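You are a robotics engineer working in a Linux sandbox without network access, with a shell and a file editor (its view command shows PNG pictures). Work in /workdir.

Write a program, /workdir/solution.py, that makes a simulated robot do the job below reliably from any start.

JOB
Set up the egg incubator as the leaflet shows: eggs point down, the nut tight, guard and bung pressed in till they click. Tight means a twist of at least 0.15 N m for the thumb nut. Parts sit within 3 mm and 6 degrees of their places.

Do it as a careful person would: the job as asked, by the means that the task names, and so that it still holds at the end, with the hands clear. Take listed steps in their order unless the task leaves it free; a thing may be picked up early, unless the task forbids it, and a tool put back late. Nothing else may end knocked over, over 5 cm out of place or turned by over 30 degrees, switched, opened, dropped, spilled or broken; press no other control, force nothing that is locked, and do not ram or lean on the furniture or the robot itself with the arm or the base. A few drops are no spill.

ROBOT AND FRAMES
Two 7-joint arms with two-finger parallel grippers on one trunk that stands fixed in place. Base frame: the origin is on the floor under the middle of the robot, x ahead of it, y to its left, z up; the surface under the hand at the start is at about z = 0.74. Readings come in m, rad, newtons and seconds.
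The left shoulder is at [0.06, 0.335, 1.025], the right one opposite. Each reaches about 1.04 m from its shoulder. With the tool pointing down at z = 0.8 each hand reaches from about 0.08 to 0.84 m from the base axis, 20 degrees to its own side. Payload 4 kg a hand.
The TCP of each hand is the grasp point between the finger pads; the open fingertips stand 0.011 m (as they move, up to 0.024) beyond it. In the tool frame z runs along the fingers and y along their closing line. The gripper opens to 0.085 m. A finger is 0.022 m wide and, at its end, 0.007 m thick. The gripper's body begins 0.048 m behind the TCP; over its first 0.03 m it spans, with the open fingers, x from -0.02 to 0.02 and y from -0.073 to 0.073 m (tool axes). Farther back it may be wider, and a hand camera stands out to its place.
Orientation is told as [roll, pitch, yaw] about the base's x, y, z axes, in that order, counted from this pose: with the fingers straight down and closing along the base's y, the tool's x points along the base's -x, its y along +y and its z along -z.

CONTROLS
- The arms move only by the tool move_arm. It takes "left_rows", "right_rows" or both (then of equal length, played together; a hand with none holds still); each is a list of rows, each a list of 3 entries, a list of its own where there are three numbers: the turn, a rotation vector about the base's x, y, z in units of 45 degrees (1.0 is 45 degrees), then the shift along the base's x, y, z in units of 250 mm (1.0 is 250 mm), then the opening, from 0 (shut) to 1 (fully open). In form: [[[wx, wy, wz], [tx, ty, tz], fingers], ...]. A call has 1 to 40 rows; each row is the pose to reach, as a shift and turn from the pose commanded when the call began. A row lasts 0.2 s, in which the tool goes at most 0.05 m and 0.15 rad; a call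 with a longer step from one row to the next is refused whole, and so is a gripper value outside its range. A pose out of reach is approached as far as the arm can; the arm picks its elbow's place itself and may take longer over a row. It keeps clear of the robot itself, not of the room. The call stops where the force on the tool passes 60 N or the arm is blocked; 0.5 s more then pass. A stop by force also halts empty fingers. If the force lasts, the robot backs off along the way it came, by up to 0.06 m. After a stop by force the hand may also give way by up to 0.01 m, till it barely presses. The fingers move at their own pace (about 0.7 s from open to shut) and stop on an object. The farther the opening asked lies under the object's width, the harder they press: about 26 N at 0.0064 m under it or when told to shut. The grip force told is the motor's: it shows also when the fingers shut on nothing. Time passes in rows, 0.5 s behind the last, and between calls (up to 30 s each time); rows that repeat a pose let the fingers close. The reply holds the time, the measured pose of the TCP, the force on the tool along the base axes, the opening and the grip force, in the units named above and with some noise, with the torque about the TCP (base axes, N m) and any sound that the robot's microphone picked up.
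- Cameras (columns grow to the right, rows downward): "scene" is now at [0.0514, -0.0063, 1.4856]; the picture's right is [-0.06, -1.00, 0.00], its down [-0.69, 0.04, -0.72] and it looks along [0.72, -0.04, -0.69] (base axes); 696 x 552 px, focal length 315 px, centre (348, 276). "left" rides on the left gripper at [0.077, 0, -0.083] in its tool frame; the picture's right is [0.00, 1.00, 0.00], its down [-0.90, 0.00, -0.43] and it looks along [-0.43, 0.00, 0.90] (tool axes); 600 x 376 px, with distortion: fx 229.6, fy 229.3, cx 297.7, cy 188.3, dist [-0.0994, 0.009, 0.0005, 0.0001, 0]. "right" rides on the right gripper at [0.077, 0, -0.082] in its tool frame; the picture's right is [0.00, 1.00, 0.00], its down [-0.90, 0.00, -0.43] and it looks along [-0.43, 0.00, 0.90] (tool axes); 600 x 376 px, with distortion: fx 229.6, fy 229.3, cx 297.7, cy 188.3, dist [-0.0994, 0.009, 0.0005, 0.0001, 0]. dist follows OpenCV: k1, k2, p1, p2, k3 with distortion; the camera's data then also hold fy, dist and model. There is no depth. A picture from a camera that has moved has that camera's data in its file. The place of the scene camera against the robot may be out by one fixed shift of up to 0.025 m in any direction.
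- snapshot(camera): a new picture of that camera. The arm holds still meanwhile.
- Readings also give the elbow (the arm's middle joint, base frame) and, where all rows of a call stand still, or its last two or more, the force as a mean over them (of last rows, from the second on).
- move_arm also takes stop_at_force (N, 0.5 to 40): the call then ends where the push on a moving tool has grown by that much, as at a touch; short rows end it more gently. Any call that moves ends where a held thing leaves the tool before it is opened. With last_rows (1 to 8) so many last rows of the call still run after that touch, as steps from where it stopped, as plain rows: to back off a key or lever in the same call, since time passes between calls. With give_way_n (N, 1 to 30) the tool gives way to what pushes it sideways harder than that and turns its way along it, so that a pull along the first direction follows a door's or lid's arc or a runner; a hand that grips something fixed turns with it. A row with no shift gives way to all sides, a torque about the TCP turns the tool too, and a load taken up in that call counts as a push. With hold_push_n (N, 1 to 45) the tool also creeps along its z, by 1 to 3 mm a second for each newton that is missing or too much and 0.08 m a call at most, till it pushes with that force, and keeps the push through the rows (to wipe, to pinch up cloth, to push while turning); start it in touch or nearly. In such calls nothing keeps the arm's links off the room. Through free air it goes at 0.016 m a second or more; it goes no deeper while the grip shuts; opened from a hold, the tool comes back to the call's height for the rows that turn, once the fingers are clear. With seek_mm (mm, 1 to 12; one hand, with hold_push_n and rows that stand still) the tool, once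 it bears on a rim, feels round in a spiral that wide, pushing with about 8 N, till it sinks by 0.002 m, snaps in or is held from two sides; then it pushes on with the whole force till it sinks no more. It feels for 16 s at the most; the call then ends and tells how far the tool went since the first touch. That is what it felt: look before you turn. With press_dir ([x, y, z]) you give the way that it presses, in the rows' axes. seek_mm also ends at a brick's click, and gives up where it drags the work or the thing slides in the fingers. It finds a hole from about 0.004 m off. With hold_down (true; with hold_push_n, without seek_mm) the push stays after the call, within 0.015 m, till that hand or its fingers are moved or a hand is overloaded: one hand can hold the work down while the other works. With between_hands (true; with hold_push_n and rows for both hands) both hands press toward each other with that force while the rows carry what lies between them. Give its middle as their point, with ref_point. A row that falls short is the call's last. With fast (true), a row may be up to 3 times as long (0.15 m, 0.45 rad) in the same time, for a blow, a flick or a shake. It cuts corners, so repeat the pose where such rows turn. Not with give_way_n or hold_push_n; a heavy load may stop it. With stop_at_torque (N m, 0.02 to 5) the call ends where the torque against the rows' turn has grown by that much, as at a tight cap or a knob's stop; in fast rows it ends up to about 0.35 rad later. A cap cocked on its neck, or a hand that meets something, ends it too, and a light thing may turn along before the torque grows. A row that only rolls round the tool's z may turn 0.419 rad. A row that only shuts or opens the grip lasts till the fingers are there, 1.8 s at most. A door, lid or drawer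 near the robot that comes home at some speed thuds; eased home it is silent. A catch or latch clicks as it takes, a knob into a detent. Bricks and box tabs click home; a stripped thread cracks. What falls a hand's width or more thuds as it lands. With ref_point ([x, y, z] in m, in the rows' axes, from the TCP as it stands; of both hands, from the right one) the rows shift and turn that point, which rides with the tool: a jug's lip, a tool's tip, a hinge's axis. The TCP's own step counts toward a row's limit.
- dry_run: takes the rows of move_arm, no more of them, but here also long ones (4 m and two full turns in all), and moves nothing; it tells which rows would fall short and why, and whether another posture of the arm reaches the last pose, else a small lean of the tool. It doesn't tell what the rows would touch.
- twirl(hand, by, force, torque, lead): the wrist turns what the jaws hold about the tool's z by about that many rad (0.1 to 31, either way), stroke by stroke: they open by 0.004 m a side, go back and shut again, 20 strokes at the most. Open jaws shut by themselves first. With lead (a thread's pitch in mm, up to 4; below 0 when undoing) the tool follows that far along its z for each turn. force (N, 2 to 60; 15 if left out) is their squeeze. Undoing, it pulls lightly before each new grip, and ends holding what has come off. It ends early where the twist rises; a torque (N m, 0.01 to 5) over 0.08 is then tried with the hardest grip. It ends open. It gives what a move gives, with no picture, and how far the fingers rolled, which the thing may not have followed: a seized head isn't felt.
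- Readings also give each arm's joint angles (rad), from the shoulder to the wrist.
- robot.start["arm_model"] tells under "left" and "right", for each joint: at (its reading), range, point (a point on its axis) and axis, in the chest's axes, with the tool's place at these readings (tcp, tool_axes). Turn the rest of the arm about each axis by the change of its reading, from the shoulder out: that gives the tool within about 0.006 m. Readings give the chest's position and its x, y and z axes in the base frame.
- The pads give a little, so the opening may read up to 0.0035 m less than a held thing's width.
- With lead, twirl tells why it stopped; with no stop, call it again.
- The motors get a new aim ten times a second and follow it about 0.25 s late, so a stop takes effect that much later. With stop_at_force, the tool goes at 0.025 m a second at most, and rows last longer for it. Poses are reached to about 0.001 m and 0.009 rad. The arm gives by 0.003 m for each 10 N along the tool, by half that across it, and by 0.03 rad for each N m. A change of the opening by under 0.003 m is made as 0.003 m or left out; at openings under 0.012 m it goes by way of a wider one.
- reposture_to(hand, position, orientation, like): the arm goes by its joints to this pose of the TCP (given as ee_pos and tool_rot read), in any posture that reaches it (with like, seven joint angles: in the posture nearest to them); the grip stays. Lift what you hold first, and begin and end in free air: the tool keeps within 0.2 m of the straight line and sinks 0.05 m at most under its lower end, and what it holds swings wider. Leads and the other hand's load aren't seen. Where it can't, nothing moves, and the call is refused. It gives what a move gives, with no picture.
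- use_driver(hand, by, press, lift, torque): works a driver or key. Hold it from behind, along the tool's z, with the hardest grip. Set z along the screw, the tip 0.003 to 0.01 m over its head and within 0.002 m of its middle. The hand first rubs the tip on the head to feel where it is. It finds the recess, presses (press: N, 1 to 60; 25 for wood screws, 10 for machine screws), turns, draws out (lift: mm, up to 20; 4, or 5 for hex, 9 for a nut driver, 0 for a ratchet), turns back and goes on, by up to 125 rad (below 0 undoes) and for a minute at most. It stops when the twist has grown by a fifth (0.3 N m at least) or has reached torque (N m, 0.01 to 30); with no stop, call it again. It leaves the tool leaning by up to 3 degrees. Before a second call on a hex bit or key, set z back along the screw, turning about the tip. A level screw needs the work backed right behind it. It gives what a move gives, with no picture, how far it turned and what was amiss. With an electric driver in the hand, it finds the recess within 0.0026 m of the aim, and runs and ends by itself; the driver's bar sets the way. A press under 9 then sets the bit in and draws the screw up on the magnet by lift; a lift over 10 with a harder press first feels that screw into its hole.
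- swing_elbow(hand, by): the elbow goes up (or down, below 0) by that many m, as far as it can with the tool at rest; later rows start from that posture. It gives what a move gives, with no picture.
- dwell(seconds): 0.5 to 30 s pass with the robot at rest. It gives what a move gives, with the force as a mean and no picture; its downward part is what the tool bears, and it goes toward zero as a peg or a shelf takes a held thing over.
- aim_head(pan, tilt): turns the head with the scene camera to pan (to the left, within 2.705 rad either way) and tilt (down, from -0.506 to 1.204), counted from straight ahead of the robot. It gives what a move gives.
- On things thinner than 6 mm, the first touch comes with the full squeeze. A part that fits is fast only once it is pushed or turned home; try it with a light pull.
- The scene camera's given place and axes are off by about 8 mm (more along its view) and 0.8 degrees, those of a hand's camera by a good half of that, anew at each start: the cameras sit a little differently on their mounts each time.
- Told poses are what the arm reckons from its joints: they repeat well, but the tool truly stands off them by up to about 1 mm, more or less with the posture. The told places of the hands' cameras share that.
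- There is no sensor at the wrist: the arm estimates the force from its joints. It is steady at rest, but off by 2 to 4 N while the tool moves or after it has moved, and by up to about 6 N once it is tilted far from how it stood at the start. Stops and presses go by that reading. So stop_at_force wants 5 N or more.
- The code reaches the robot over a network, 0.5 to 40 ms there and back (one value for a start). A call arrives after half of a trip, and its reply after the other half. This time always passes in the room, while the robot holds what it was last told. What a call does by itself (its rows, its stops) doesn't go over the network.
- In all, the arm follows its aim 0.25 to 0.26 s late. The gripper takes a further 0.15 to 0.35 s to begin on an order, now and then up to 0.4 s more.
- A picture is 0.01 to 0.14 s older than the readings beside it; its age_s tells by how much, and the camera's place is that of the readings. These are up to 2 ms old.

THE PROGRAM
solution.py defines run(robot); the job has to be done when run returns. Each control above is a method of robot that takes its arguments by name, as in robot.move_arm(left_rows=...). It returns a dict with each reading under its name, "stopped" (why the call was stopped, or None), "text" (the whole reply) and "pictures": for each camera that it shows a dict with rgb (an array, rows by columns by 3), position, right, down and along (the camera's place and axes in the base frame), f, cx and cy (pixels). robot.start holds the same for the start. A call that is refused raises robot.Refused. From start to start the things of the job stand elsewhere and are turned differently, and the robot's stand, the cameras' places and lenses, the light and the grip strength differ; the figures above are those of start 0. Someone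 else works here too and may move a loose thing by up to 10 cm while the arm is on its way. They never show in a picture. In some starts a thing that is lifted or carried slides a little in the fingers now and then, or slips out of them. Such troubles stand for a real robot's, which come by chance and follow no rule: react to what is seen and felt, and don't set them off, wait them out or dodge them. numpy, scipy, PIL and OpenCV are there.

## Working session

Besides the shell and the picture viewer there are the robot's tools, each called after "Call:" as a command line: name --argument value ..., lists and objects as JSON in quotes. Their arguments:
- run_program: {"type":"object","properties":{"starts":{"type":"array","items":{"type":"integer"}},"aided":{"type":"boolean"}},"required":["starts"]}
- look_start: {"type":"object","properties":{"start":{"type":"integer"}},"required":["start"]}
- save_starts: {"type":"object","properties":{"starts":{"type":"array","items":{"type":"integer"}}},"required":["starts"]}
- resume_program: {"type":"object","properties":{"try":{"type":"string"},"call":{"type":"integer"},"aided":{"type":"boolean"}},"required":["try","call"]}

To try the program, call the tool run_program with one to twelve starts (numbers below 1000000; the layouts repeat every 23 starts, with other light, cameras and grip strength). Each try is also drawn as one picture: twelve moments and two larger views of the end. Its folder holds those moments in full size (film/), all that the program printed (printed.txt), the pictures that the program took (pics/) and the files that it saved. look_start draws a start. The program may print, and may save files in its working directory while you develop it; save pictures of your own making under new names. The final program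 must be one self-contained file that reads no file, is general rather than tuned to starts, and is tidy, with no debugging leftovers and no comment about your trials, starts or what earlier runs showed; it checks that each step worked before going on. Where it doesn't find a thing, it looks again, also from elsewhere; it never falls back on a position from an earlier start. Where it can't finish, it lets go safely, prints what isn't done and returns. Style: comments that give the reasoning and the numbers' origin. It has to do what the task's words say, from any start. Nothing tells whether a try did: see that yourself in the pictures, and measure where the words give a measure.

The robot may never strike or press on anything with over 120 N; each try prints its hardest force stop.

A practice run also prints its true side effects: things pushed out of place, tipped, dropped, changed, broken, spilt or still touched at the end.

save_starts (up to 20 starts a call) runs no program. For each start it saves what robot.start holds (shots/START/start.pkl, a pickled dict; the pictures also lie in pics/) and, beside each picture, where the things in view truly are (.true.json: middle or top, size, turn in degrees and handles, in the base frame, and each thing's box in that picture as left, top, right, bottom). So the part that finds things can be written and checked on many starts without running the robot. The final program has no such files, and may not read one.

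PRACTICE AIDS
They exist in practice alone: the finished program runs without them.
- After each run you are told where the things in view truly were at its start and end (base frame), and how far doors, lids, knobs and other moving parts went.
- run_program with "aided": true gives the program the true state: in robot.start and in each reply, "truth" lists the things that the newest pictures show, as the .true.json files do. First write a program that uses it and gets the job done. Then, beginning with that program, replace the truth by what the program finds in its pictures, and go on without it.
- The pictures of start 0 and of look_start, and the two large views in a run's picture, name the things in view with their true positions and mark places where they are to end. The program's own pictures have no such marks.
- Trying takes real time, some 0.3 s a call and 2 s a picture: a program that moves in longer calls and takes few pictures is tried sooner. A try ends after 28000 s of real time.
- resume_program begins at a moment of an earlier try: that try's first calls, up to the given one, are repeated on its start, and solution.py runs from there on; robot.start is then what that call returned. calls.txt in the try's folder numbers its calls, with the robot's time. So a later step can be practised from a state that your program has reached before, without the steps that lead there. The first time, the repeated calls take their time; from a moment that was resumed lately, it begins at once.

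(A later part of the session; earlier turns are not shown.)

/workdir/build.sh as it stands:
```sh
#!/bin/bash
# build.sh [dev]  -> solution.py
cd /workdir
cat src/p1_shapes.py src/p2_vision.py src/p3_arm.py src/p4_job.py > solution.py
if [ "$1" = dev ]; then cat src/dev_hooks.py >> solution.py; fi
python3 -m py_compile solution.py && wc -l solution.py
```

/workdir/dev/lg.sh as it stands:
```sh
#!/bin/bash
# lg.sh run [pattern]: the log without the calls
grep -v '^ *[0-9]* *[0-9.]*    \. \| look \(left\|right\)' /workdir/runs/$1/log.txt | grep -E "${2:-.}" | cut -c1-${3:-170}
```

Call:
resume_program --try "014_start10" --call 226 --aided true

```text
start 10: the program ran to its end; ended at 673 s after 53 calls; force stops 0; side effects: none; picture: runs/015_start10/film.png
truly, at the start (base frame, m): incubator base middle [0.509, -0.101, 0.772], turned 168.0 degrees; water pot middle [0.474, 0.064, 0.758], turned -134.0 degrees; egg plate middle [0.473, -0.562, 0.757], turned -99.0 degrees; hatching egg middle [0.549, -0.269, 0.768], turned -65.0 degrees; hatching egg middle [0.661, -0.299, 0.768], turned 29.0 degrees; hatching egg middle [0.45, -0.379, 0.768], turned -153.0 degrees; hatching egg middle [0.772, -0.328, 0.768], turned -151.0 degrees; hatching egg middle [0.746, -0.191, 0.768], turned -87.0 degrees; hatching egg middle [0.548, -0.356, 0.768], turned -14.0 degrees; incubator cover middle [0.591, 0.29, 0.784], turned 51.0 degrees; thermometer middle [0.874, -0.557, 0.755], turned -149.0 degrees; pot guard middle [0.59, 0.064, 0.752], turned -113.0 degrees; thumb nut middle [0.703, 0.017, 0.751], turned -132.0 degrees; filler bung middle [0.681, 0.105, 0.75], turned -170.0 degrees
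truly, at the end (base frame, m): incubator base middle [0.509, -0.102, 0.772], turned 168.0 degrees; water pot middle [0.607, -0.123, 0.78], turned 123.0 degrees; egg plate middle [0.48, -0.096, 0.799], turned 168.0 degrees; hatching egg middle [0.547, -0.077, 0.798], turned 13.0 degrees; hatching egg middle [0.487, -0.064, 0.798], turned -162.0 degrees; hatching egg middle [0.534, -0.14, 0.798], turned 169.0 degrees; hatching egg middle [0.772, -0.328, 0.768], turned -151.0 degrees; hatching egg middle [0.746, -0.191, 0.768], turned -87.0 degrees; hatching egg middle [0.474, -0.127, 0.798], turned -176.0 degrees; incubator cover middle [0.591, 0.29, 0.784], turned 51.0 degrees; thermometer middle [0.874, -0.557, 0.755], turned -149.0 degrees; pot guard middle [0.607, -0.123, 0.804], turned -93.0 degrees; thumb nut middle [0.449, -0.09, 0.799], turned -62.0 degrees; filler bung middle [0.681, 0.105, 0.75], turned -170.0 degrees; thermometer block middle [0.64, -0.575, 0.755], turned -90.0 degrees
Setback: the egg slipped out of the fingers.
```

```bash
cd /workdir && dev/lg.sh 015_start10 'STEP|PLAN|PRINT|LOST|CLOSER|inspect|APPLIED|False|thing egg|refit' 190
```

```text
 226    0.0 STEP 8 egg 4 cpu 1 real 575
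 226    0.0 PLAN egg (451.1,-378.5,740.0) right cost 4.8 pitch 0 w 43 room 12 Seat (427.0,-51.5,770.7) t0 1.2s
 228  583.6 refit [228] egg:0.91(450.4,-379.1,740.0) t0.0 err(0.4,-0.1,-0.3) T0 moved (-0.7,-0.6,0.0)
 232  588.2 refit [232] egg:0.93(450.3,-378.8,740.0) t0.0 err(0.3,0.2,-0.3) T0 moved (-0.1,0.3,0.0)
 232  588.2 refit [228, 232] egg:0.94(450.3,-379.0,740.1) t0.0 err(0.3,0.0,-0.2) T0 moved (-0.1,0.1,0.1)
 235  593.0 PRINT Setback: the egg slipped out of the fingers.
 242  605.4 refit [240, 242] base:0.73(508.2,-102.0,739.9) t0.0 err(-0.8,0.0,-0.1) T0 dy0.3 moved (-0.5,-0.5,0.0)
 242  605.4    thing egg:0.56(746.3,-190.7,740.0) t0.0 err(0.3,0.3,-0.3) T0
 242  605.4    thing egg:0.74(771.3,-327.1,740.0) t0.0 err(-0.7,0.9,-0.3) T1
 242  605.4    thing egg:0.00(486.9,-64.3,770.0) t0.0 err(-0.1,-0.3,-0.3) T0
 242  605.4    thing egg:0.00(473.7,-127.1,769.9) t0.0 err(-0.3,-0.1,-0.4) T0
 242  605.4    thing egg:0.00(548.0,-77.0,770.4) t0.0 err(1.0,-0.0,0.1) T0
 242  605.4    thing egg:0.87(414.3,-372.9,755.0) t79.0 err(1.1,0.4,0.3) T79
 242  605.4 PLAN egg (414.3,-372.9,755.0) right cost 15.2 pitch -90 w 43 room 12 Thing (480.0,-290.6,755.0) t79 1.8s
 244  609.4 refit [244] egg:0.86(414.3,-372.6,755.0) t79.0 err(1.1,0.5,0.3) T79 moved (0.0,0.1,0.0)
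 248  613.9 refit [248] egg:0.80(414.3,-372.6,755.0) t79.0 err(1.0,0.5,0.3) T79 moved (-0.1,-0.0,0.0)
 248  613.9 refit [244, 248] egg:0.88(414.7,-372.7,755.6) t79.0 err(1.4,0.4,0.9) T79 moved (0.4,-0.1,0.6)
 256  630.6 PLAN egg (480.0,-290.6,755.0) right cost 10.9 pitch 30 w 43 room 12 Seat (535.2,-139.6,770.7) t0 1.0s
 259  639.1 refit [259] egg:0.79(479.4,-291.8,755.0) t79.0 err(0.7,-1.0,1.3) T79 moved (-0.2,-1.3,0.0)
 263  643.6 refit [263] egg:0.55(480.1,-291.1,755.0) t79.0 err(0.8,-0.2,1.3) T79 moved (-0.0,0.8,0.0)
 263  643.6 refit [259, 263] egg:0.71(479.6,-291.3,754.6) t79.0 err(0.7,-0.4,0.9) T79 moved (-0.0,0.6,-0.4)
 268  656.9 refit [268] plate:0.81(480.7,-95.6,782.4) t0.0 err(0.7,0.4,0.4) T0 dy0.3 moved (-0.5,0.0,0.2)
 270  659.8 refit [268, 270] plate:0.77(480.6,-96.2,782.5) t0.0 err(0.6,-0.2,0.5) T0 dy0.3 moved (-0.1,-0.6,0.1)
 278  669.2 refit [276, 278] plate:0.79(480.6,-96.2,782.5) t0.0 err(0.6,-0.2,0.5) T0 dy0.3 moved (-0.1,-0.0,-0.1)
 278  669.2 inspect egg:0.93(533.8,-138.9,770.4) t2.2 err(0.4,0.2,0.0) T1 off seat (-0.3,0.3,-0.6) dyaw -0.0
```

```bash
cd /workdir && ./build.sh dev
```

```text
1889 solution.py
```

Call:
run_program --starts '[14,16,19,20,21,22,3,12]' --aided true

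```text
start 14: the program ran to its end; ended at 803 s after 379 calls; force stops 0; side effects: none; picture: runs/016_start14/film.png
truly, at the start (base frame, m): incubator base middle [0.581, -0.009, 0.772], turned -94.0 degrees; water pot middle [0.7, 0.196, 0.758], turned 162.0 degrees; egg plate middle [0.47, -0.348, 0.757], turned 130.0 degrees; hatching egg middle [0.825, -0.376, 0.768], turned -90.0 degrees; hatching egg middle [0.782, -0.017, 0.768], turned 26.0 degrees; hatching egg middle [0.726, -0.122, 0.768], turned 86.0 degrees; hatching egg middle [0.701, -0.437, 0.768], turned 176.0 degrees; hatching egg middle [0.437, -0.107, 0.768], turned 30.0 degrees; hatching egg middle [0.682, -0.351, 0.78], turned -84.0 degrees; incubator cover middle [0.563, 0.369, 0.784], turned 26.0 degrees; thermometer middle [0.327, -0.104, 0.755], turned -93.0 degrees; pot guard middle [0.434, 0.186, 0.752], turned 49.0 degrees; thumb nut middle [0.702, -0.028, 0.751], turned 110.0 degrees; filler bung middle [0.61, 0.186, 0.75], turned -41.0 degrees; egg stand middle [0.707, -0.286, 0.755], turned -84.0 degrees; thermometer block middle [0.64, -0.425, 0.755], turned -90.0 degrees
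truly, at the end (base frame, m): incubator base middle [0.581, -0.009, 0.772], turned -94.0 degrees; water pot middle [0.588, 0.09, 0.78], turned -5.0 degrees; egg plate middle [0.579, -0.038, 0.799], turned -94.0 degrees; hatching egg middle [0.607, -0.102, 0.798], turned 41.0 degrees; hatching egg middle [0.615, 0.021, 0.798], turned -67.0 degrees; hatching egg middle [0.551, 0.026, 0.798], turned 172.0 degrees; hatching egg middle [0.547, -0.036, 0.798], turned -172.0 degrees; hatching egg middle [0.611, -0.041, 0.798], turned 9.0 degrees; hatching egg middle [0.543, -0.098, 0.798], turned 77.0 degrees; incubator cover middle [0.58, -0.009, 0.826], turned -93.0 degrees; thermometer middle [0.575, -0.103, 0.839], turned 178.0 degrees; pot guard middle [0.588, 0.09, 0.804], turned 59.0 degrees; thumb nut middle [0.577, -0.07, 0.799], turned 135.0 degrees; filler bung middle [0.586, 0.091, 0.854], turned 150.0 degrees; thermometer block middle [0.64, -0.425, 0.755], turned -90.0 degrees
Setback: the egg is not where it was.
Setback: the egg slipped out of the fingers.
done sim 799 cpu 58 real 940

start 16: the program ran to its end; ended at 733 s after 345 calls; force stops 0; side effects: none; picture: runs/016_start16/film.png
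truly, at the start (base frame, m): incubator base middle [0.505, -0.091, 0.772], turned 1.0 degrees; water pot middle [0.382, 0.054, 0.758], turned -10.0 degrees; egg plate middle [0.484, -0.293, 0.757], turned -16.0 degrees; hatching egg middle [0.755, -0.439, 0.768], turned 12.0 degrees; hatching egg middle [0.825, -0.356, 0.768], turned 107.0 degrees; hatching egg middle [0.758, -0.194, 0.768], turned -26.0 degrees; hatching egg middle [0.54, -0.453, 0.768], turned 44.0 degrees; hatching egg middle [0.678, -0.263, 0.78], turned -1.0 degrees; hatching egg middle [0.679, -0.558, 0.768], turned 40.0 degrees; incubator cover middle [0.548, 0.362, 0.784], turned 165.0 degrees; thermometer middle [0.55, -0.572, 0.755], turned -60.0 degrees; pot guard middle [0.731, 0.178, 0.752], turned -150.0 degrees; thumb nut middle [0.508, 0.125, 0.751], turned -28.0 degrees; filler bung middle [0.704, -0.051, 0.75], turned 112.0 degrees; egg stand middle [0.71, -0.325, 0.755], turned -90.0 degrees; thermometer block middle [0.64, -0.475, 0.755], turned -90.0 degrees
truly, at the end (base frame, m): incubator base middle [0.505, -0.09, 0.772], turned 1.0 degrees; water pot middle [0.406, -0.091, 0.78], turned -38.0 degrees; egg plate middle [0.536, -0.089, 0.799], turned 1.0 degrees; hatching egg middle [0.597, -0.056, 0.798], turned -47.0 degrees; hatching egg middle [0.473, -0.058, 0.798], turned 77.0 degrees; hatching egg middle [0.598, -0.12, 0.798], turned -114.0 degrees; hatching egg middle [0.536, -0.121, 0.798], turned -119.0 degrees; hatching egg middle [0.474, -0.122, 0.798], turned 86.0 degrees; hatching egg middle [0.535, -0.057, 0.798], turned 87.0 degrees; incubator cover middle [0.505, -0.09, 0.826], turned 1.0 degrees; thermometer middle [0.6, -0.089, 0.839], turned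 180.0 degrees; pot guard middle [0.406, -0.091, 0.804], turned 61.0 degrees; thumb nut middle [0.566, -0.089, 0.799], turned 117.0 degrees; filler bung middle [0.405, -0.091, 0.854], turned 112.0 degrees; thermometer block middle [0.64, -0.475, 0.755], turned -90.0 degrees
Setback: the guard slipped out of the fingers.
done sim 730 cpu 44 real 842

start 19: the program ran to its end; ended at 792 s after 362 calls; force stops 0; side effects: none; picture: runs/016_start19/film.png
truly, at the start (base frame, m): incubator base middle [0.443, -0.03, 0.772], turned -5.0 degrees; water pot middle [0.561, 0.166, 0.758], turned 4.0 degrees; egg plate middle [0.422, -0.276, 0.757], turned -117.0 degrees; hatching egg middle [0.723, 0.001, 0.768], turned 94.0 degrees; hatching egg middle [0.728, -0.513, 0.768], turned -88.0 degrees; hatching egg middle [0.754, -0.221, 0.768], turned -6.0 degrees; hatching egg middle [0.575, -0.515, 0.768], turned 104.0 degrees; hatching egg middle [0.594, -0.6, 0.768], turned 75.0 degrees; hatching egg middle [0.842, -0.386, 0.768], turned -140.0 degrees; incubator cover middle [0.63, 0.338, 0.784], turned -157.0 degrees; thermometer middle [0.734, -0.604, 0.755], turned -112.0 degrees; pot guard middle [0.679, 0.127, 0.752], turned -153.0 degrees; thumb nut middle [0.687, -0.152, 0.751], turned -6.0 degrees; filler bung middle [0.706, 0.061, 0.75], turned -64.0 degrees; egg stand middle [0.71, -0.375, 0.755], turned -90.0 degrees; thermometer block middle [0.64, -0.525, 0.755], turned -90.0 degrees
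truly, at the end (base frame, m): incubator base middle [0.443, -0.03, 0.772], turned -6.0 degrees; water pot middle [0.344, -0.021, 0.78], turned 89.0 degrees; egg plate middle [0.472, -0.033, 0.799], turned -5.0 degrees; hatching egg middle [0.537, -0.006, 0.798], turned -1.0 degrees; hatching egg middle [0.408, -0.059, 0.798], turned 161.0 degrees; hatching egg middle [0.531, -0.07, 0.798], turned -86.0 degrees; hatching egg middle [0.475, -0.001, 0.798], turned -156.0 degrees; hatching egg middle [0.469, -0.065, 0.798], turned -155.0 degrees; hatching egg middle [0.413, 0.005, 0.798], turned 170.0 degrees; incubator cover middle [0.442, -0.031, 0.826], turned -6.0 degrees; thermometer middle [0.536, -0.041, 0.839], turned -141.0 degrees; pot guard middle [0.344, -0.021, 0.804], turned 6.0 degrees; thumb nut middle [0.504, -0.036, 0.799], turned 108.0 degrees; filler bung middle [0.343, -0.021, 0.854], turned 172.0 degrees; thermometer block middle [0.64, -0.525, 0.755], turned -90.0 degrees
done sim 788 cpu 51 real 958

start 20: the program ran to its end; ended at 753 s after 352 calls; force stops 0; side effects: none; picture: runs/016_start20/film.png
truly, at the start (base frame, m): incubator base middle [0.585, -0.1, 0.772], turned -90.0 degrees; water pot middle [0.72, 0.035, 0.758], turned 22.0 degrees; egg plate middle [0.474, -0.382, 0.757], turned 164.0 degrees; hatching egg middle [0.469, -0.137, 0.768], turned -87.0 degrees; hatching egg middle [0.715, -0.537, 0.768], turned 166.0 degrees; hatching egg middle [0.834, -0.37, 0.768], turned -145.0 degrees; hatching egg middle [0.557, -0.555, 0.768], turned 101.0 degrees; hatching egg middle [0.71, -0.215, 0.768], turned 53.0 degrees; hatching egg middle [0.677, -0.444, 0.78], turned -90.0 degrees; incubator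 cover middle [0.613, 0.284, 0.784], turned -30.0 degrees; thermometer middle [0.784, -0.242, 0.755], turned -114.0 degrees; pot guard middle [0.339, -0.07, 0.752], turned 126.0 degrees; thumb nut middle [0.749, 0.118, 0.751], turned -178.0 degrees; filler bung middle [0.529, 0.109, 0.75], turned -11.0 degrees; egg stand middle [0.71, -0.382, 0.755], turned -90.0 degrees; thermometer block middle [0.64, -0.525, 0.755], turned -90.0 degrees
truly, at the end (base frame, m): incubator base middle [0.585, -0.1, 0.772], turned -90.0 degrees; water pot middle [0.586, 0.0, 0.78], turned -84.0 degrees; egg plate middle [0.585, -0.129, 0.799], turned -90.0 degrees; hatching egg middle [0.553, -0.067, 0.798], turned 2.0 degrees; hatching egg middle [0.617, -0.191, 0.798], turned 136.0 degrees; hatching egg middle [0.617, -0.067, 0.798], turned -56.0 degrees; hatching egg middle [0.553, -0.129, 0.798], turned -49.0 degrees; hatching egg middle [0.617, -0.129, 0.798], turned 83.0 degrees; hatching egg middle [0.553, -0.191, 0.798], turned 59.0 degrees; incubator cover middle [0.584, -0.101, 0.826], turned -90.0 degrees; thermometer middle [0.584, -0.196, 0.839], turned -136.0 degrees; pot guard middle [0.586, 0.0, 0.804], turned 52.0 degrees; thumb nut middle [0.585, -0.161, 0.799], turned 118.0 degrees; filler bung middle [0.584, -0.001, 0.854], turned -177.0 degrees; thermometer block middle [0.64, -0.525, 0.755], turned -90.0 degrees
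done sim 750 cpu 48 real 868

start 21: the program ran to its end; ended at 716 s after 343 calls; force stops 0; side effects: none; picture: runs/016_start21/film.png
truly, at the start (base frame, m): incubator base middle [0.585, -0.05, 0.772], turned -90.0 degrees; water pot middle [0.432, -0.035, 0.758], turned 173.0 degrees; egg plate middle [0.381, -0.3, 0.757], turned -87.0 degrees; hatching egg middle [0.774, -0.08, 0.768], turned 37.0 degrees; hatching egg middle [0.826, -0.359, 0.768], turned 89.0 degrees; hatching egg middle [0.631, -0.557, 0.768], turned -150.0 degrees; hatching egg middle [0.703, -0.119, 0.768], turned 88.0 degrees; hatching egg middle [0.76, -0.473, 0.768], turned -138.0 degrees; hatching egg middle [0.628, -0.278, 0.768], turned 155.0 degrees; incubator cover middle [0.705, 0.35, 0.784], turned -21.0 degrees; thermometer middle [0.508, -0.512, 0.755], turned 83.0 degrees; pot guard middle [0.485, 0.13, 0.752], turned -93.0 degrees; thumb nut middle [0.697, 0.115, 0.751], turned -97.0 degrees; filler bung middle [0.747, 0.007, 0.75], turned 39.0 degrees; egg stand middle [0.708, -0.332, 0.755], turned -91.0 degrees; thermometer block middle [0.64, -0.475, 0.755], turned -90.0 degrees
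truly, at the end (base frame, m): incubator base middle [0.585, -0.05, 0.772], turned -90.0 degrees; water pot middle [0.586, 0.049, 0.78], turned 99.0 degrees; egg plate middle [0.586, -0.08, 0.799], turned -90.0 degrees; hatching egg middle [0.553, -0.142, 0.798], turned 69.0 degrees; hatching egg middle [0.618, -0.018, 0.798], turned 179.0 degrees; hatching egg middle [0.554, -0.08, 0.798], turned -45.0 degrees; hatching egg middle [0.617, -0.08, 0.798], turned 104.0 degrees; hatching egg middle [0.617, -0.142, 0.798], turned -112.0 degrees; hatching egg middle [0.554, -0.018, 0.798], turned -115.0 degrees; incubator cover middle [0.586, -0.051, 0.826], turned -90.0 degrees; thermometer middle [0.586, -0.146, 0.839], turned -166.0 degrees; pot guard middle [0.586, 0.049, 0.804], turned -123.0 degrees; thumb nut middle [0.585, -0.111, 0.799], turned -81.0 degrees; filler bung middle [0.586, 0.049, 0.854], turned -37.0 degrees; thermometer block middle [0.64, -0.475, 0.755], turned -90.0 degrees
Setback: the egg is not between the fingers.
done sim 712 cpu 49 real 904

start 22: the program ran to its end; ended at 830 s after 386 calls; force stops 0; side effects: none; picture: runs/016_start22/film.png
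truly, at the start (base frame, m): incubator base middle [0.579, -0.129, 0.772], turned -91.0 degrees; water pot middle [0.5, 0.138, 0.758], turned -10.0 degrees; egg plate middle [0.445, -0.475, 0.757], turned 157.0 degrees; hatching egg middle [0.777, -0.136, 0.768], turned -124.0 degrees; hatching egg middle [0.708, -0.58, 0.768], turned 105.0 degrees; hatching egg middle [0.766, -0.29, 0.768], turned -137.0 degrees; hatching egg middle [0.436, -0.278, 0.768], turned -15.0 degrees; hatching egg middle [0.77, -0.583, 0.768], turned 0.0 degrees; hatching egg middle [0.772, -0.216, 0.768], turned -110.0 degrees; incubator cover middle [0.726, 0.235, 0.784], turned -14.0 degrees; thermometer middle [0.604, -0.659, 0.755], turned 48.0 degrees; pot guard middle [0.625, 0.083, 0.752], turned 164.0 degrees; thumb nut middle [0.421, -0.145, 0.751], turned 131.0 degrees; filler bung middle [0.733, -0.074, 0.75], turned 78.0 degrees; egg stand middle [0.71, -0.425, 0.755], turned -90.0 degrees
truly, at the end (base frame, m): incubator base middle [0.58, -0.129, 0.772], turned -91.0 degrees; water pot middle [0.581, -0.03, 0.78], turned -129.0 degrees; egg plate middle [0.58, -0.159, 0.799], turned -90.0 degrees; hatching egg middle [0.611, -0.221, 0.798], turned 169.0 degrees; hatching egg middle [0.685, -0.544, 0.766], turned -42.0 degrees; hatching egg middle [0.612, -0.159, 0.798], turned -167.0 degrees; hatching egg middle [0.548, -0.158, 0.798], turned -76.0 degrees; hatching egg middle [0.547, -0.22, 0.798], turned 60.0 degrees; hatching egg middle [0.612, -0.097, 0.798], turned 30.0 degrees; incubator cover middle [0.726, 0.235, 0.784], turned -14.0 degrees; thermometer middle [0.604, -0.659, 0.755], turned 48.0 degrees; pot guard middle [0.581, -0.03, 0.804], turned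 179.0 degrees; thumb nut middle [0.579, -0.19, 0.799], turned -141.0 degrees; filler bung middle [0.733, -0.074, 0.75], turned 78.0 degrees; thermometer block middle [0.64, -0.575, 0.755], turned -90.0 degrees
Setback: the egg slipped out of the fingers.
Setback: the egg slipped out of the fingers.
Setback: the egg is not between the fingers.
Setback: neither hand can take the egg where it is.
Setback: neither hand can take the egg where it is.
Setback: neither hand can take the egg where it is.
Setback: neither hand can take the egg where it is.
Setback: neither hand can take the egg where it is.
Setback: neither hand can take the egg where it is.
Setback: neither hand can take the egg where it is.
Setback: neither hand can take the egg where it is.
Setback: neither hand can take the egg where it is.
Setback: neither hand can take the egg where it is.
Setback: neither hand can take the egg where it is.
Setback: neither hand can take the egg where it is.
Stopped: neither hand can take the egg where it is at egg 6

start 3: the program ran to its end; ended at 777 s after 374 calls; force stops 0; side effects: none; picture: runs/016_start3/film.png
truly, at the start (base frame, m): incubator base middle [0.541, -0.104, 0.772], turned 3.0 degrees; water pot middle [0.698, 0.128, 0.758], turned 96.0 degrees; egg plate middle [0.525, -0.375, 0.757], turned -81.0 degrees; hatching egg middle [0.773, -0.325, 0.78], turned -93.0 degrees; hatching egg middle [0.829, -0.228, 0.768], turned -157.0 degrees; hatching egg middle [0.814, -0.464, 0.768], turned 164.0 degrees; hatching egg middle [0.788, -0.538, 0.768], turned 74.0 degrees; hatching egg middle [0.591, -0.537, 0.768], turned 175.0 degrees; hatching egg middle [0.757, -0.235, 0.768], turned 48.0 degrees; incubator cover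 middle [0.722, 0.295, 0.784], turned -155.0 degrees; thermometer middle [0.633, -0.607, 0.755], turned 22.0 degrees; pot guard middle [0.471, 0.05, 0.752], turned 36.0 degrees; thumb nut middle [0.556, 0.07, 0.751], turned 116.0 degrees; filler bung middle [0.699, 0.037, 0.75], turned -134.0 degrees; egg stand middle [0.737, -0.385, 0.755], turned -93.0 degrees; thermometer block middle [0.69, -0.525, 0.755], turned -90.0 degrees
truly, at the end (base frame, m): incubator base middle [0.609, -0.099, 0.772], turned 4.0 degrees; water pot middle [0.51, -0.106, 0.78], turned 159.0 degrees; egg plate middle [0.639, -0.098, 0.799], turned 4.0 degrees; hatching egg middle [0.575, -0.07, 0.798], turned -90.0 degrees; hatching egg middle [0.703, -0.126, 0.798], turned 146.0 degrees; hatching egg middle [0.579, -0.134, 0.798], turned -162.0 degrees; hatching egg middle [0.699, -0.062, 0.798], turned 109.0 degrees; hatching egg middle [0.641, -0.13, 0.798], turned 14.0 degrees; hatching egg middle [0.637, -0.066, 0.798], turned 6.0 degrees; incubator cover middle [0.61, -0.1, 0.826], turned 4.0 degrees; thermometer middle [0.705, -0.095, 0.839], turned 170.0 degrees; pot guard middle [0.51, -0.106, 0.804], turned 70.0 degrees; thumb nut middle [0.67, -0.095, 0.799], turned -141.0 degrees; filler bung middle [0.51, -0.107, 0.854], turned -177.0 degrees
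done sim 773 cpu 46 real 899

start 12: the program ran to its end; ended at 774 s after 360 calls; force stops 0; side effects: none; picture: runs/016_start12/film.png
truly, at the start (base frame, m): incubator base middle [0.586, -0.143, 0.772], turned -90.0 degrees; water pot middle [0.449, -0.095, 0.758], turned -106.0 degrees; egg plate middle [0.454, -0.483, 0.757], turned 13.0 degrees; hatching egg middle [0.765, -0.069, 0.768], turned -136.0 degrees; hatching egg middle [0.711, -0.559, 0.768], turned 42.0 degrees; hatching egg middle [0.814, -0.474, 0.768], turned 1.0 degrees; hatching egg middle [0.462, -0.322, 0.768], turned -180.0 degrees; hatching egg middle [0.623, -0.428, 0.768], turned -118.0 degrees; hatching egg middle [0.816, -0.541, 0.768], turned -44.0 degrees; incubator cover middle [0.69, 0.218, 0.784], turned -172.0 degrees; thermometer middle [0.602, -0.555, 0.755], turned -33.0 degrees; pot guard middle [0.744, -0.191, 0.752], turned -37.0 degrees; thumb nut middle [0.746, -0.263, 0.751], turned 72.0 degrees; filler bung middle [0.48, 0.041, 0.75], turned 149.0 degrees; egg stand middle [0.71, -0.425, 0.755], turned -90.0 degrees
truly, at the end (base frame, m): incubator base middle [0.586, -0.144, 0.772], turned -90.0 degrees; water pot middle [0.586, -0.043, 0.78], turned 180.0 degrees; egg plate middle [0.586, -0.174, 0.799], turned -90.0 degrees; hatching egg middle [0.553, -0.112, 0.798], turned -45.0 degrees; hatching egg middle [0.618, -0.235, 0.798], turned -62.0 degrees; hatching egg middle [0.554, -0.236, 0.798], turned 46.0 degrees; hatching egg middle [0.554, -0.174, 0.798], turned -89.0 degrees; hatching egg middle [0.618, -0.173, 0.798], turned -103.0 degrees; hatching egg middle [0.617, -0.111, 0.798], turned -134.0 degrees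; incubator cover middle [0.586, -0.144, 0.826], turned -89.0 degrees; thermometer middle [0.602, -0.555, 0.755], turned -33.0 degrees; pot guard middle [0.586, -0.043, 0.804], turned 84.0 degrees; thumb nut middle [0.586, -0.205, 0.799], turned 158.0 degrees; filler bung middle [0.585, -0.044, 0.854], turned 150.0 degrees; thermometer block middle [0.64, -0.575, 0.755], turned -90.0 degrees
Setback: neither hand can take the thermometer where it is.
Setback: neither hand can take the thermometer where it is.
Setback: neither hand can take the thermometer where it is.
Setback: neither hand can take the thermometer where it is.
Setback: neither hand can take the thermometer where it is.
Setback: neither hand can take the thermometer where it is.
Setback: neither hand can take the thermometer where it is.
Setback: neither hand can take the thermometer where it is.
Setback: neither hand can take the thermometer where it is.
Setback: neither hand can take the thermometer where it is.
Setback: neither hand can take the thermometer where it is.
Setback: neither hand can take the thermometer where it is.
Stopped: neither hand can take the thermometer where it is at the thermometer
```

```bash
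cd /workdir && awk '/STEP 10 /,0' runs/016_start22/log.txt | grep -v 'thing [^esb]' | cut -c1-200 | head -120
```

```text
 330  702.9 STEP 10 egg 6 cpu 58 real 924
 330  702.9 PRINT Setback: neither hand can take the egg where it is.
 331  706.4    . move_ r 2  (542.9,-223.7,899.9) (0.3,14.9,-135.5) F (0.3,-0.6,-0.6) op 50.0 0.0 q    
 332  709.8    . move_ r 14  (547.6,-220.4,939.7) (0.1,0.2,-57.1) F (0.9,-1.5,-0.8) op 84.7 0.1 q (-0.2,0.6,-0.7,1.5,0.4,1.2,1.6)   
 333  709.8 look right
 334  713.6    . move_ r 16  (547.5,-219.7,940.4) (-0.4,0.0,-166.8) F (0.1,-0.9,-0.9) op 84.7 0.1 q (0.1,0.6,-0.2,1.5,0.1,1.1,-0.1)   
 335  713.6 look right
 335  713.6 refit [333] bung:0.83(733.0,-74.3,740.0) t0.0 err(0.0,-0.3,0.0) T0 moved (0.1,-0.5,0.0)
 335  713.6 refit [333, 335] base:0.85(579.3,-128.9,740.1) t0.0 err(-0.7,0.1,0.1) T0 dy0.4 moved (-0.7,-0.7,0.0)
 335  713.6    thing base:0.85(579.3,-128.9,740.1) t0.0 err(0.3,0.1,0.1) T0 dy0.4
 335  713.6    thing stand:0.61(710.3,-423.9,740.0) t0.0 err(0.3,1.1,0.0) T0 dy179.9
 335  713.6    thing bung:0.83(733.0,-74.3,740.0) t0.0 err(0.0,-0.3,0.0) T0
 335  713.6    thing block:0.84(638.7,-574.8,740.0) t0.0 err(-1.3,0.2,0.0) T0
 335  713.6    thing egg:0.84(548.2,-158.5,769.7) t0.0 err(0.2,-0.5,-0.6) T0
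 335  713.6    thing egg:0.38(691.6,-571.9,755.0) t79.0 err(0.4,-1.4,-5.7) T138
 335  713.6    thing egg:0.90(612.1,-158.2,770.9) t0.0 err(0.1,0.8,0.6) T0
 335  713.6    thing egg:0.89(612.3,-95.7,770.4) t0.0 err(0.3,1.3,0.1) T2
 335  713.6    thing egg:0.91(612.5,-221.3,770.7) t0.0 err(1.5,-0.3,0.4) T0
 335  713.6    thing egg:0.88(547.5,-221.1,771.0) t0.0 err(0.5,-1.1,0.7) T0
 335  713.6 PRINT Setback: neither hand can take the egg where it is.
 336  716.9    . move_ r 2  (547.5,-219.7,940.3) (-0.4,0.0,-166.8) F (0.0,-0.8,-1.0) op 84.7 0.1 q    
 337  720.7    . move_ r 16  (546.9,-219.5,939.5) (0.4,0.1,-57.1) F (-0.6,-0.3,-0.9) op 84.7 0.1 q (-0.2,0.6,-0.7,1.5,0.4,1.2,1.6)   
 338  720.7 look right
 339  724.5    . move_ r 16  (546.8,-219.8,940.3) (-0.2,0.1,-167.1) F (0.7,-0.7,-0.5) op 84.7 0.0 q (0.1,0.6,-0.2,1.5,0.1,1.1,-0.1)   
 340  724.5 look right
 340  724.5 refit [338] bung:0.85(733.0,-74.0,740.0) t0.0 err(-0.0,-0.0,0.0) T0 moved (-0.0,0.3,0.0)
 340  724.5 refit [338, 340] base:0.84(579.3,-128.9,740.1) t0.0 err(-0.7,0.1,0.1) T0 dy0.4 moved (0.1,0.1,0.0)
 340  724.5    thing base:0.84(579.3,-128.9,740.1) t0.0 err(0.3,0.1,0.1) T0 dy0.4
 340  724.5    thing stand:0.63(710.3,-423.9,740.0) t0.0 err(0.3,1.1,0.0) T0 dy179.9
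 340  724.5    thing bung:0.85(733.0,-74.0,740.0) t0.0 err(-0.0,-0.0,0.0) T0
 340  724.5    thing block:0.85(638.7,-574.8,740.0) t0.0 err(-1.3,0.2,0.0) T0
 340  724.5    thing egg:0.84(548.2,-158.5,769.7) t0.0 err(0.2,-0.5,-0.6) T0
 340  724.5    thing egg:0.33(691.6,-571.9,755.0) t79.0 err(0.4,-1.4,-5.7) T138
 340  724.5    thing egg:0.90(612.1,-158.2,770.9) t0.0 err(0.1,0.8,0.6) T0
 340  724.5    thing egg:0.89(612.3,-95.7,770.4) t0.0 err(0.3,1.3,0.1) T2
 340  724.5    thing egg:0.91(612.5,-221.3,770.7) t0.0 err(1.5,-0.3,0.4) T0
 340  724.5    thing egg:0.88(547.5,-221.1,771.0) t0.0 err(0.5,-1.1,0.7) T0
 340  724.5 PRINT Setback: neither hand can take the egg where it is.
 341  727.8    . move_ r 2  (546.7,-219.9,940.2) (-0.2,0.1,-167.0) F (0.7,-0.7,-0.5) op 84.7 0.1 q    
 342  731.6    . move_ r 16  (547.6,-219.9,940.3) (0.0,-0.2,-57.1) F (0.1,-1.0,-0.7) op 84.7 0.0 q (-0.2,0.6,-0.7,1.5,0.4,1.2,1.6)   
 343  731.6 look right
 344  735.5    . move_ r 16  (547.6,-219.5,939.9) (0.1,-0.2,-166.9) F (-0.4,-1.2,-1.1) op 84.7 0.1 q (0.1,0.6,-0.2,1.5,0.1,1.1,-0.1)   
 345  735.5 look right
 345  735.5 refit [343] bung:0.84(732.8,-73.7,740.0) t0.0 err(-0.2,0.3,0.0) T0 moved (-0.2,0.3,0.0)
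 345  735.5 refit [343, 345] base:0.87(579.2,-129.0,740.1) t0.0 err(-0.8,-0.0,0.1) T0 dy0.4 moved (-0.2,-0.1,0.0)
 345  735.5    thing base:0.87(579.2,-129.0,740.1) t0.0 err(0.2,-0.0,0.1) T0 dy0.4
 345  735.5    thing stand:0.61(710.3,-423.9,740.0) t0.0 err(0.3,1.1,0.0) T0 dy179.9
 345  735.5    thing bung:0.84(732.8,-73.7,740.0) t0.0 err(-0.2,0.3,0.0) T0
 345  735.5    thing block:0.78(638.7,-574.8,740.0) t0.0 err(-1.3,0.2,0.0) T0
 345  735.5    thing egg:0.84(548.2,-158.5,769.7) t0.0 err(0.2,-0.5,-0.6) T0
 345  735.5    thing egg:0.33(691.6,-571.9,755.0) t79.0 err(0.4,-1.4,-5.7) T138
 345  735.5    thing egg:0.90(612.1,-158.2,770.9) t0.0 err(0.1,0.8,0.6) T0
 345  735.5    thing egg:0.89(612.3,-95.7,770.4) t0.0 err(0.3,1.3,0.1) T2
 345  735.5    thing egg:0.91(612.5,-221.3,770.7) t0.0 err(1.5,-0.3,0.4) T0
 345  735.5    thing egg:0.88(547.5,-221.1,771.0) t0.0 err(0.5,-1.1,0.7) T0
 345  735.5 PRINT Setback: neither hand can take the egg where it is.
 346  738.7    . move_ r 2  (547.6,-219.6,939.8) (0.1,-0.2,-166.9) F (-0.3,-1.2,-1.0) op 84.7 0.1 q    
 347  742.6    . move_ r 16  (546.9,-220.0,940.1) (-0.2,0.3,-56.9) F (0.7,-1.3,-1.2) op 84.7 0.0 q (-0.2,0.6,-0.7,1.5,0.4,1.2,1.6)   
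 348  742.6 look right
 349  746.4    . move_ r 16  (547.4,-220.0,940.2) (0.1,-0.2,-167.0) F (1.3,-2.2,0.0) op 84.7 0.0 q (0.1,0.6,-0.2,1.5,0.1,1.1,-0.1)   
 350  746.4 look right
 350  746.4 refit [348] bung:0.85(733.3,-73.9,740.0) t0.0 err(0.3,0.1,0.0) T0 moved (0.5,-0.2,0.0)
 350  746.4 refit [348, 350] base:0.87(579.4,-129.0,740.1) t0.0 err(-0.6,-0.0,0.1) T0 dy0.3 moved (0.3,-0.0,0.0)
 350  746.4    thing base:0.87(579.4,-129.0,740.1) t0.0 err(0.4,-0.0,0.1) T0 dy0.3
 350  746.4    thing stand:0.62(710.3,-423.9,740.0) t0.0 err(0.3,1.1,0.0) T0 dy179.9
 350  746.4    thing bung:0.85(733.3,-73.9,740.0) t0.0 err(0.3,0.1,0.0) T0
 350  746.4    thing block:0.86(638.7,-574.8,740.0) t0.0 err(-1.3,0.2,0.0) T0
 350  746.4    thing egg:0.84(548.2,-158.5,769.7) t0.0 err(0.2,-0.5,-0.6) T0
 350  746.4    thing egg:0.32(691.6,-571.9,755.0) t79.0 err(0.4,-1.4,-5.7) T138
 350  746.4    thing egg:0.90(612.1,-158.2,770.9) t0.0 err(0.1,0.8,0.6) T0
 350  746.4    thing egg:0.89(612.3,-95.7,770.4) t0.0 err(0.3,1.3,0.1) T2
 350  746.4    thing egg:0.91(612.5,-221.3,770.7) t0.0 err(1.5,-0.3,0.4) T0
 350  746.4    thing egg:0.88(547.5,-221.1,771.0) t0.0 err(0.5,-1.1,0.7) T0
 350  746.4 PRINT Setback: neither hand can take the egg where it is.
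 351  749.8    . move_ r 2  (547.4,-220.0,940.0) (0.1,-0.2,-166.9) F (1.2,-2.2,0.0) op 84.7 0.1 q    
 352  753.6    . move_ r 16  (546.9,-219.3,939.8) (0.3,0.0,-56.9) F (-0.5,-1.9,-0.5) op 84.7 0.0 q (-0.2,0.6,-0.7,1.5,0.4,1.2,1.6)   
 353  753.6 look right
 354  757.4    . move_ r 16  (547.6,-219.7,940.1) (-0.4,0.0,-167.3) F (-0.5,-1.4,-1.6) op 84.7 0.0 q (0.1,0.6,-0.2,1.5,0.1,1.1,-0.1)   
 355  757.4 look right
 355  757.4 refit [353] bung:0.85(733.4,-73.8,740.0) t0.0 err(0.4,0.2,0.0) T0 moved (0.1,0.2,0.0)
 355  757.4 refit [353, 355] base:0.88(579.4,-129.1,740.1) t0.0 err(-0.6,-0.1,0.1) T0 dy0.4 moved (-0.0,-0.1,0.0)
 355  757.4    thing base:0.88(579.4,-129.1,740.1) t0.0 err(0.4,-0.1,0.1) T0 dy0.4
 355  757.4    thing stand:0.62(710.3,-423.9,740.0) t0.0 err(0.3,1.1,0.0) T0 dy179.9
 355  757.4    thing bung:0.85(733.4,-73.8,740.0) t0.0 err(0.4,0.2,0.0) T0
 355  757.4    thing block:0.79(638.7,-574.8,740.0) t0.0 err(-1.3,0.2,0.0) T0
 355  757.4    thing egg:0.84(548.2,-158.5,769.7) t0.0 err(0.2,-0.5,-0.6) T0
 355  757.4    thing egg:0.32(691.6,-571.9,755.0) t79.0 err(0.4,-1.4,-5.7) T138
 355  757.4    thing egg:0.90(612.1,-158.2,770.9) t0.0 err(0.1,0.8,0.6) T0
 355  757.4    thing egg:0.89(612.3,-95.7,770.4) t0.0 err(0.3,1.3,0.1) T2
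 355  757.4    thing egg:0.91(612.5,-221.3,770.7) t0.0 err(1.5,-0.3,0.4) T0
 355  757.4    thing egg:0.88(547.5,-221.1,771.0) t0.0 err(0.5,-1.1,0.7) T0
 355  757.4 PRINT Setback: neither hand can take the egg where it is.
 356  760.7    . move_ r 2  (547.6,-219.8,939.9) (-0.4,0.0,-167.3) F (-0.4,-1.4,-1.7) op 84.7 0.0 q    
 357  764.5    . move_ r 16  (546.5,-220.4,939.9) (0.3,0.1,-56.9) F (0.9,-0.7,-0.3) op 84.7 0.1 q (-0.2,0.6,-0.7,1.5,0.4,1.2,1.6)   
 358  764.5 look right
 359  768.4    . move_ r 16  (547.8,-219.7,940.2) (-0.3,0.0,-166.8) F (0.7,-1.7,-0.6) op 84.7 0.1 q (0.1,0.6,-0.2,1.5,0.1,1.1,-0.1)   
 360  768.4 look right
 360  768.4 refit [358] bung:0.86(732.5,-73.9,740.0) t0.0 err(-0.5,0.1,0.0) T0 moved (-0.8,-0.1,0.0)
 360  768.4 refit [358, 360] base:0.85(579.5,-129.3,740.1) t0.0 err(-0.5,-0.3,0.1) T0 dy0.4 moved (0.1,-0.2,0.0)
 360  768.4    thing base:0.85(579.5,-129.3,740.1) t0.0 err(0.5,-0.3,0.1) T0 dy0.4
 360  768.4    thing stand:0.57(710.3,-423.9,740.0) t0.0 err(0.3,1.1,0.0) T0 dy179.9
 360  768.4    thing bung:0.86(732.5,-73.9,740.0) t0.0 err(-0.5,0.1,0.0) T0
 360  768.4    thing block:0.74(638.7,-574.8,740.0) t0.0 err(-1.3,0.2,0.0) T0
 360  768.4    thing egg:0.84(548.2,-158.5,769.7) t0.0 err(0.2,-0.5,-0.6) T0
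 360  768.4    thing egg:0.32(691.6,-571.9,755.0) t79.0 err(0.4,-1.4,-5.7) T138
 360  768.4    thing egg:0.90(612.1,-158.2,770.9) t0.0 err(0.1,0.8,0.6) T0
 360  768.4    thing egg:0.89(612.3,-95.7,770.4) t0.0 err(0.3,1.3,0.1) T2
 360  768.4    thing egg:0.91(612.5,-221.3,770.7) t0.0 err(1.5,-0.3,0.4) T0
 360  768.4    thing egg:0.88(547.5,-221.1,771.0) t0.0 err(0.5,-1.1,0.7) T0
 360  768.4 PRINT Setback: neither hand can take the egg where it is.
 361  771.8    . move_ r 2  (547.8,-219.7,940.4) (-0.3,0.0,-166.7) F (0.8,-1.5,-0.6) op 84.7 0.0 q    
 362  775.7    . move_ r 16  (546.8,-219.8,940.0) (0.2,0.1,-57.1) F (0.2,-1.4,-0.6) op 84.7 0.0 q (-0.2,0.6,-0.7,1.5,0.4,1.2,1.6)   
 363  775.7 look right
 364  779.5    . move_ r 16  (547.7,-219.4,939.5) (-0.3,0.0,-167.1) F (0.0,-0.9,0.0) op 84.7 0.0 q (0.1,0.6,-0.2,1.5,0.1,1.1,-0.1)   
 365  779.5 look right
 365  779.5 refit [363] bung:0.83(733.2,-73.5,740.0) t0.0 err(0.2,0.5,0.0) T0 moved (0.6,0.4,0.0)
 365  779.5 refit [363, 365] base:0.87(579.3,-128.9,740.1) t0.0 err(-0.7,0.1,0.1) T0 dy0.3 moved (-0.2,0.4,0.0)
 365  779.5    thing base:0.87(579.3,-128.9,740.1) t0.0 err(0.3,0.1,0.1) T0 dy0.3
 365  779.5    thing stand:0.61(710.3,-423.9,740.0) t0.0 err(0.3,1.1,0.0) T0 dy179.9
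 365  779.5    thing bung:0.83(733.2,-73.5,740.0) t0.0 err(0.2,0.5,0.0) T0
```

```bash
cd /workdir && awk '/STEP 13 /,0' runs/016_start12/log.txt | cut -c1-200 | head -40; dev/lg.sh 016_start12 'thing (therm|block|stand)' | head
```

```text
 303  649.2 STEP 13 the thermometer cpu 43 real 826
 303  649.2 PRINT Setback: neither hand can take the thermometer where it is.
 304  651.9    . move_ l 2  (585.5,-44.5,957.0) (0.5,0.3,-150.0) F (0.5,-1.4,1.6) op 0.0 25.6 q    
 305  656.8    . move_ l 21  (584.4,-44.4,941.4) (0.1,0.0,55.8) F (0.6,-0.9,1.1) op 84.8 0.1 q (0.4,1.0,-0.6,0.7,0.5,1.5,1.3)   
 306  658.2    . move_ l 4  (584.7,-44.5,941.0) (0.0,-0.1,34.5) F (-0.4,-0.3,1.5) op 84.8 0.0 q    
 307  658.2 look left
 308  662.0    . move_ l 16  (584.6,-45.3,940.5) (0.1,0.3,143.8) F (-1.3,-0.3,0.0) op 84.8 0.1 q (0.5,0.9,-0.3,0.8,0.3,1.5,-0.1)   
 309  662.0 look left
 309  662.0 refit [307, 309] cover:0.68(585.8,-144.4,782.5) t0.0 err(-0.2,-0.4,0.5) T0 dy-0.4 moved (0.3,0.4,0.0)
 309  662.0    thing base:0.79(584.9,-143.8,740.2) t0.0 err(-1.1,0.2,0.2) T0 dy0.4
 309  662.0    thing leaflet:0.00(828.0,-196.0,740.0) t24.0 err(-98.0,-5.0,-133.0) T0
 309  662.0    thing stand:0.51(708.8,-425.6,740.0) t0.0 err(-1.2,-0.6,0.0) T0 dy179.9
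 309  662.0    thing block:0.00(638.5,-575.6,740.0) t0.0 err(-1.5,-0.6,0.0) T0
 309  662.0    thing thermometer:0.00(612.5,-536.3,755.0) t90.0 err(-2.1,-1.1,0.0) T90
 309  662.0    thing pot:0.73(584.3,-43.4,762.3) t0.0 err(-0.7,-0.4,0.3) T0
 309  662.0    thing guard:0.89(584.3,-43.4,792.3) t0.0 err(-0.7,-0.4,-1.2) T0
 309  662.0    thing plate:0.69(585.6,-173.4,782.8) t0.0 err(-0.4,-0.4,0.8) T0 dy0.2
 309  662.0    thing nut:0.83(585.6,-205.3,787.8) t0.0 err(-0.4,-0.3,-0.2) T0
 309  662.0    thing egg:0.91(554.0,-174.0,770.1) t0.0 err(-0.0,-0.0,-0.2) T1
 309  662.0    thing egg:0.93(617.9,-173.5,770.2) t0.0 err(-0.1,-0.5,-0.1) T1
 309  662.0    thing egg:0.95(552.1,-112.1,770.7) t0.0 err(-0.9,-0.1,0.4) T0
 309  662.0    thing egg:0.93(618.3,-236.0,770.6) t0.0 err(0.3,-1.0,0.3) T0
 309  662.0    thing egg:0.92(553.8,-236.7,770.7) t0.0 err(-0.2,-0.7,0.4) T0
 309  662.0    thing egg:0.94(617.6,-112.2,770.3) t0.0 err(0.6,-1.2,0.0) T0
 309  662.0    thing cover:0.68(585.8,-144.4,782.5) t0.0 err(-0.2,-0.4,0.5) T0 dy-0.4
 309  662.0    thing bung:0.81(584.4,-44.8,844.5) t0.0 err(-0.6,-0.8,0.5) T0
 309  662.0 PRINT Setback: neither hand can take the thermometer where it is.
 310  665.1    . move_ l 2  (584.6,-45.2,940.2) (0.1,0.3,143.7) F (-1.3,-0.3,0.1) op 84.8 0.1 q    
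 311  668.9    . move_ l 16  (584.6,-44.8,938.9) (-0.2,-0.2,34.2) F (0.5,0.0,0.3) op 84.8 0.1 q (0.4,1.0,-0.6,0.8,0.5,1.5,1.7)   
 312  668.9 look left
 313  672.8    . move_ l 16  (584.9,-44.0,940.9) (-0.2,0.0,144.2) F (-0.1,-1.4,0.9) op 84.8 0.0 q (0.5,0.9,-0.3,0.8,0.2,1.5,-0.1)   
 314  672.8 look left
 314  672.8 refit [312, 314] cover:0.64(585.7,-144.4,782.5) t0.0 err(-0.3,-0.4,0.5) T0 dy-0.4 moved (-0.1,0.0,0.0)
 314  672.8    thing base:0.79(584.9,-143.8,740.2) t0.0 err(-1.1,0.2,0.2) T0 dy0.4
 314  672.8    thing leaflet:0.00(828.0,-196.0,740.0) t24.0 err(-98.0,-5.0,-133.0) T0
 314  672.8    thing stand:0.62(708.8,-425.6,740.0) t0.0 err(-1.2,-0.6,0.0) T0 dy179.9
 314  672.8    thing block:0.00(638.5,-575.6,740.0) t0.0 err(-1.5,-0.6,0.0) T0
 314  672.8    thing thermometer:0.00(612.5,-536.3,755.0) t90.0 err(-2.1,-1.1,0.0) T90
 314  672.8    thing pot:0.73(584.3,-43.4,762.3) t0.0 err(-0.7,-0.4,0.3) T0
 314  672.8    thing guard:0.89(584.3,-43.4,792.3) t0.0 err(-0.7,-0.4,-1.2) T0
  32   46.6    thing stand:0.71(708.8,-425.6,740.0) t0.0 err(-1.2,-0.6,0.0) T0 dy179.9
  32   46.6    thing block:0.93(638.5,-575.6,740.0) t0.0 err(-1.5,-0.6,0.0) T0
  32   46.6    thing thermometer:0.72(612.5,-536.3,755.0) t90.0 err(-2.1,-1.1,0.0) T90
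 309  662.0    thing stand:0.51(708.8,-425.6,740.0) t0.0 err(-1.2,-0.6,0.0) T0 dy179.9
 309  662.0    thing block:0.00(638.5,-575.6,740.0) t0.0 err(-1.5,-0.6,0.0) T0
 309  662.0    thing thermometer:0.00(612.5,-536.3,755.0) t90.0 err(-2.1,-1.1,0.0) T90
 314  672.8    thing stand:0.62(708.8,-425.6,740.0) t0.0 err(-1.2,-0.6,0.0) T0 dy179.9
 314  672.8    thing block:0.00(638.5,-575.6,740.0) t0.0 err(-1.5,-0.6,0.0) T0
 314  672.8    thing thermometer:0.00(612.5,-536.3,755.0) t90.0 err(-2.1,-1.1,0.0) T90
 319  683.5    thing stand:0.56(708.8,-425.6,740.0) t0.0 err(-1.2,-0.6,0.0) T0 dy179.9
```

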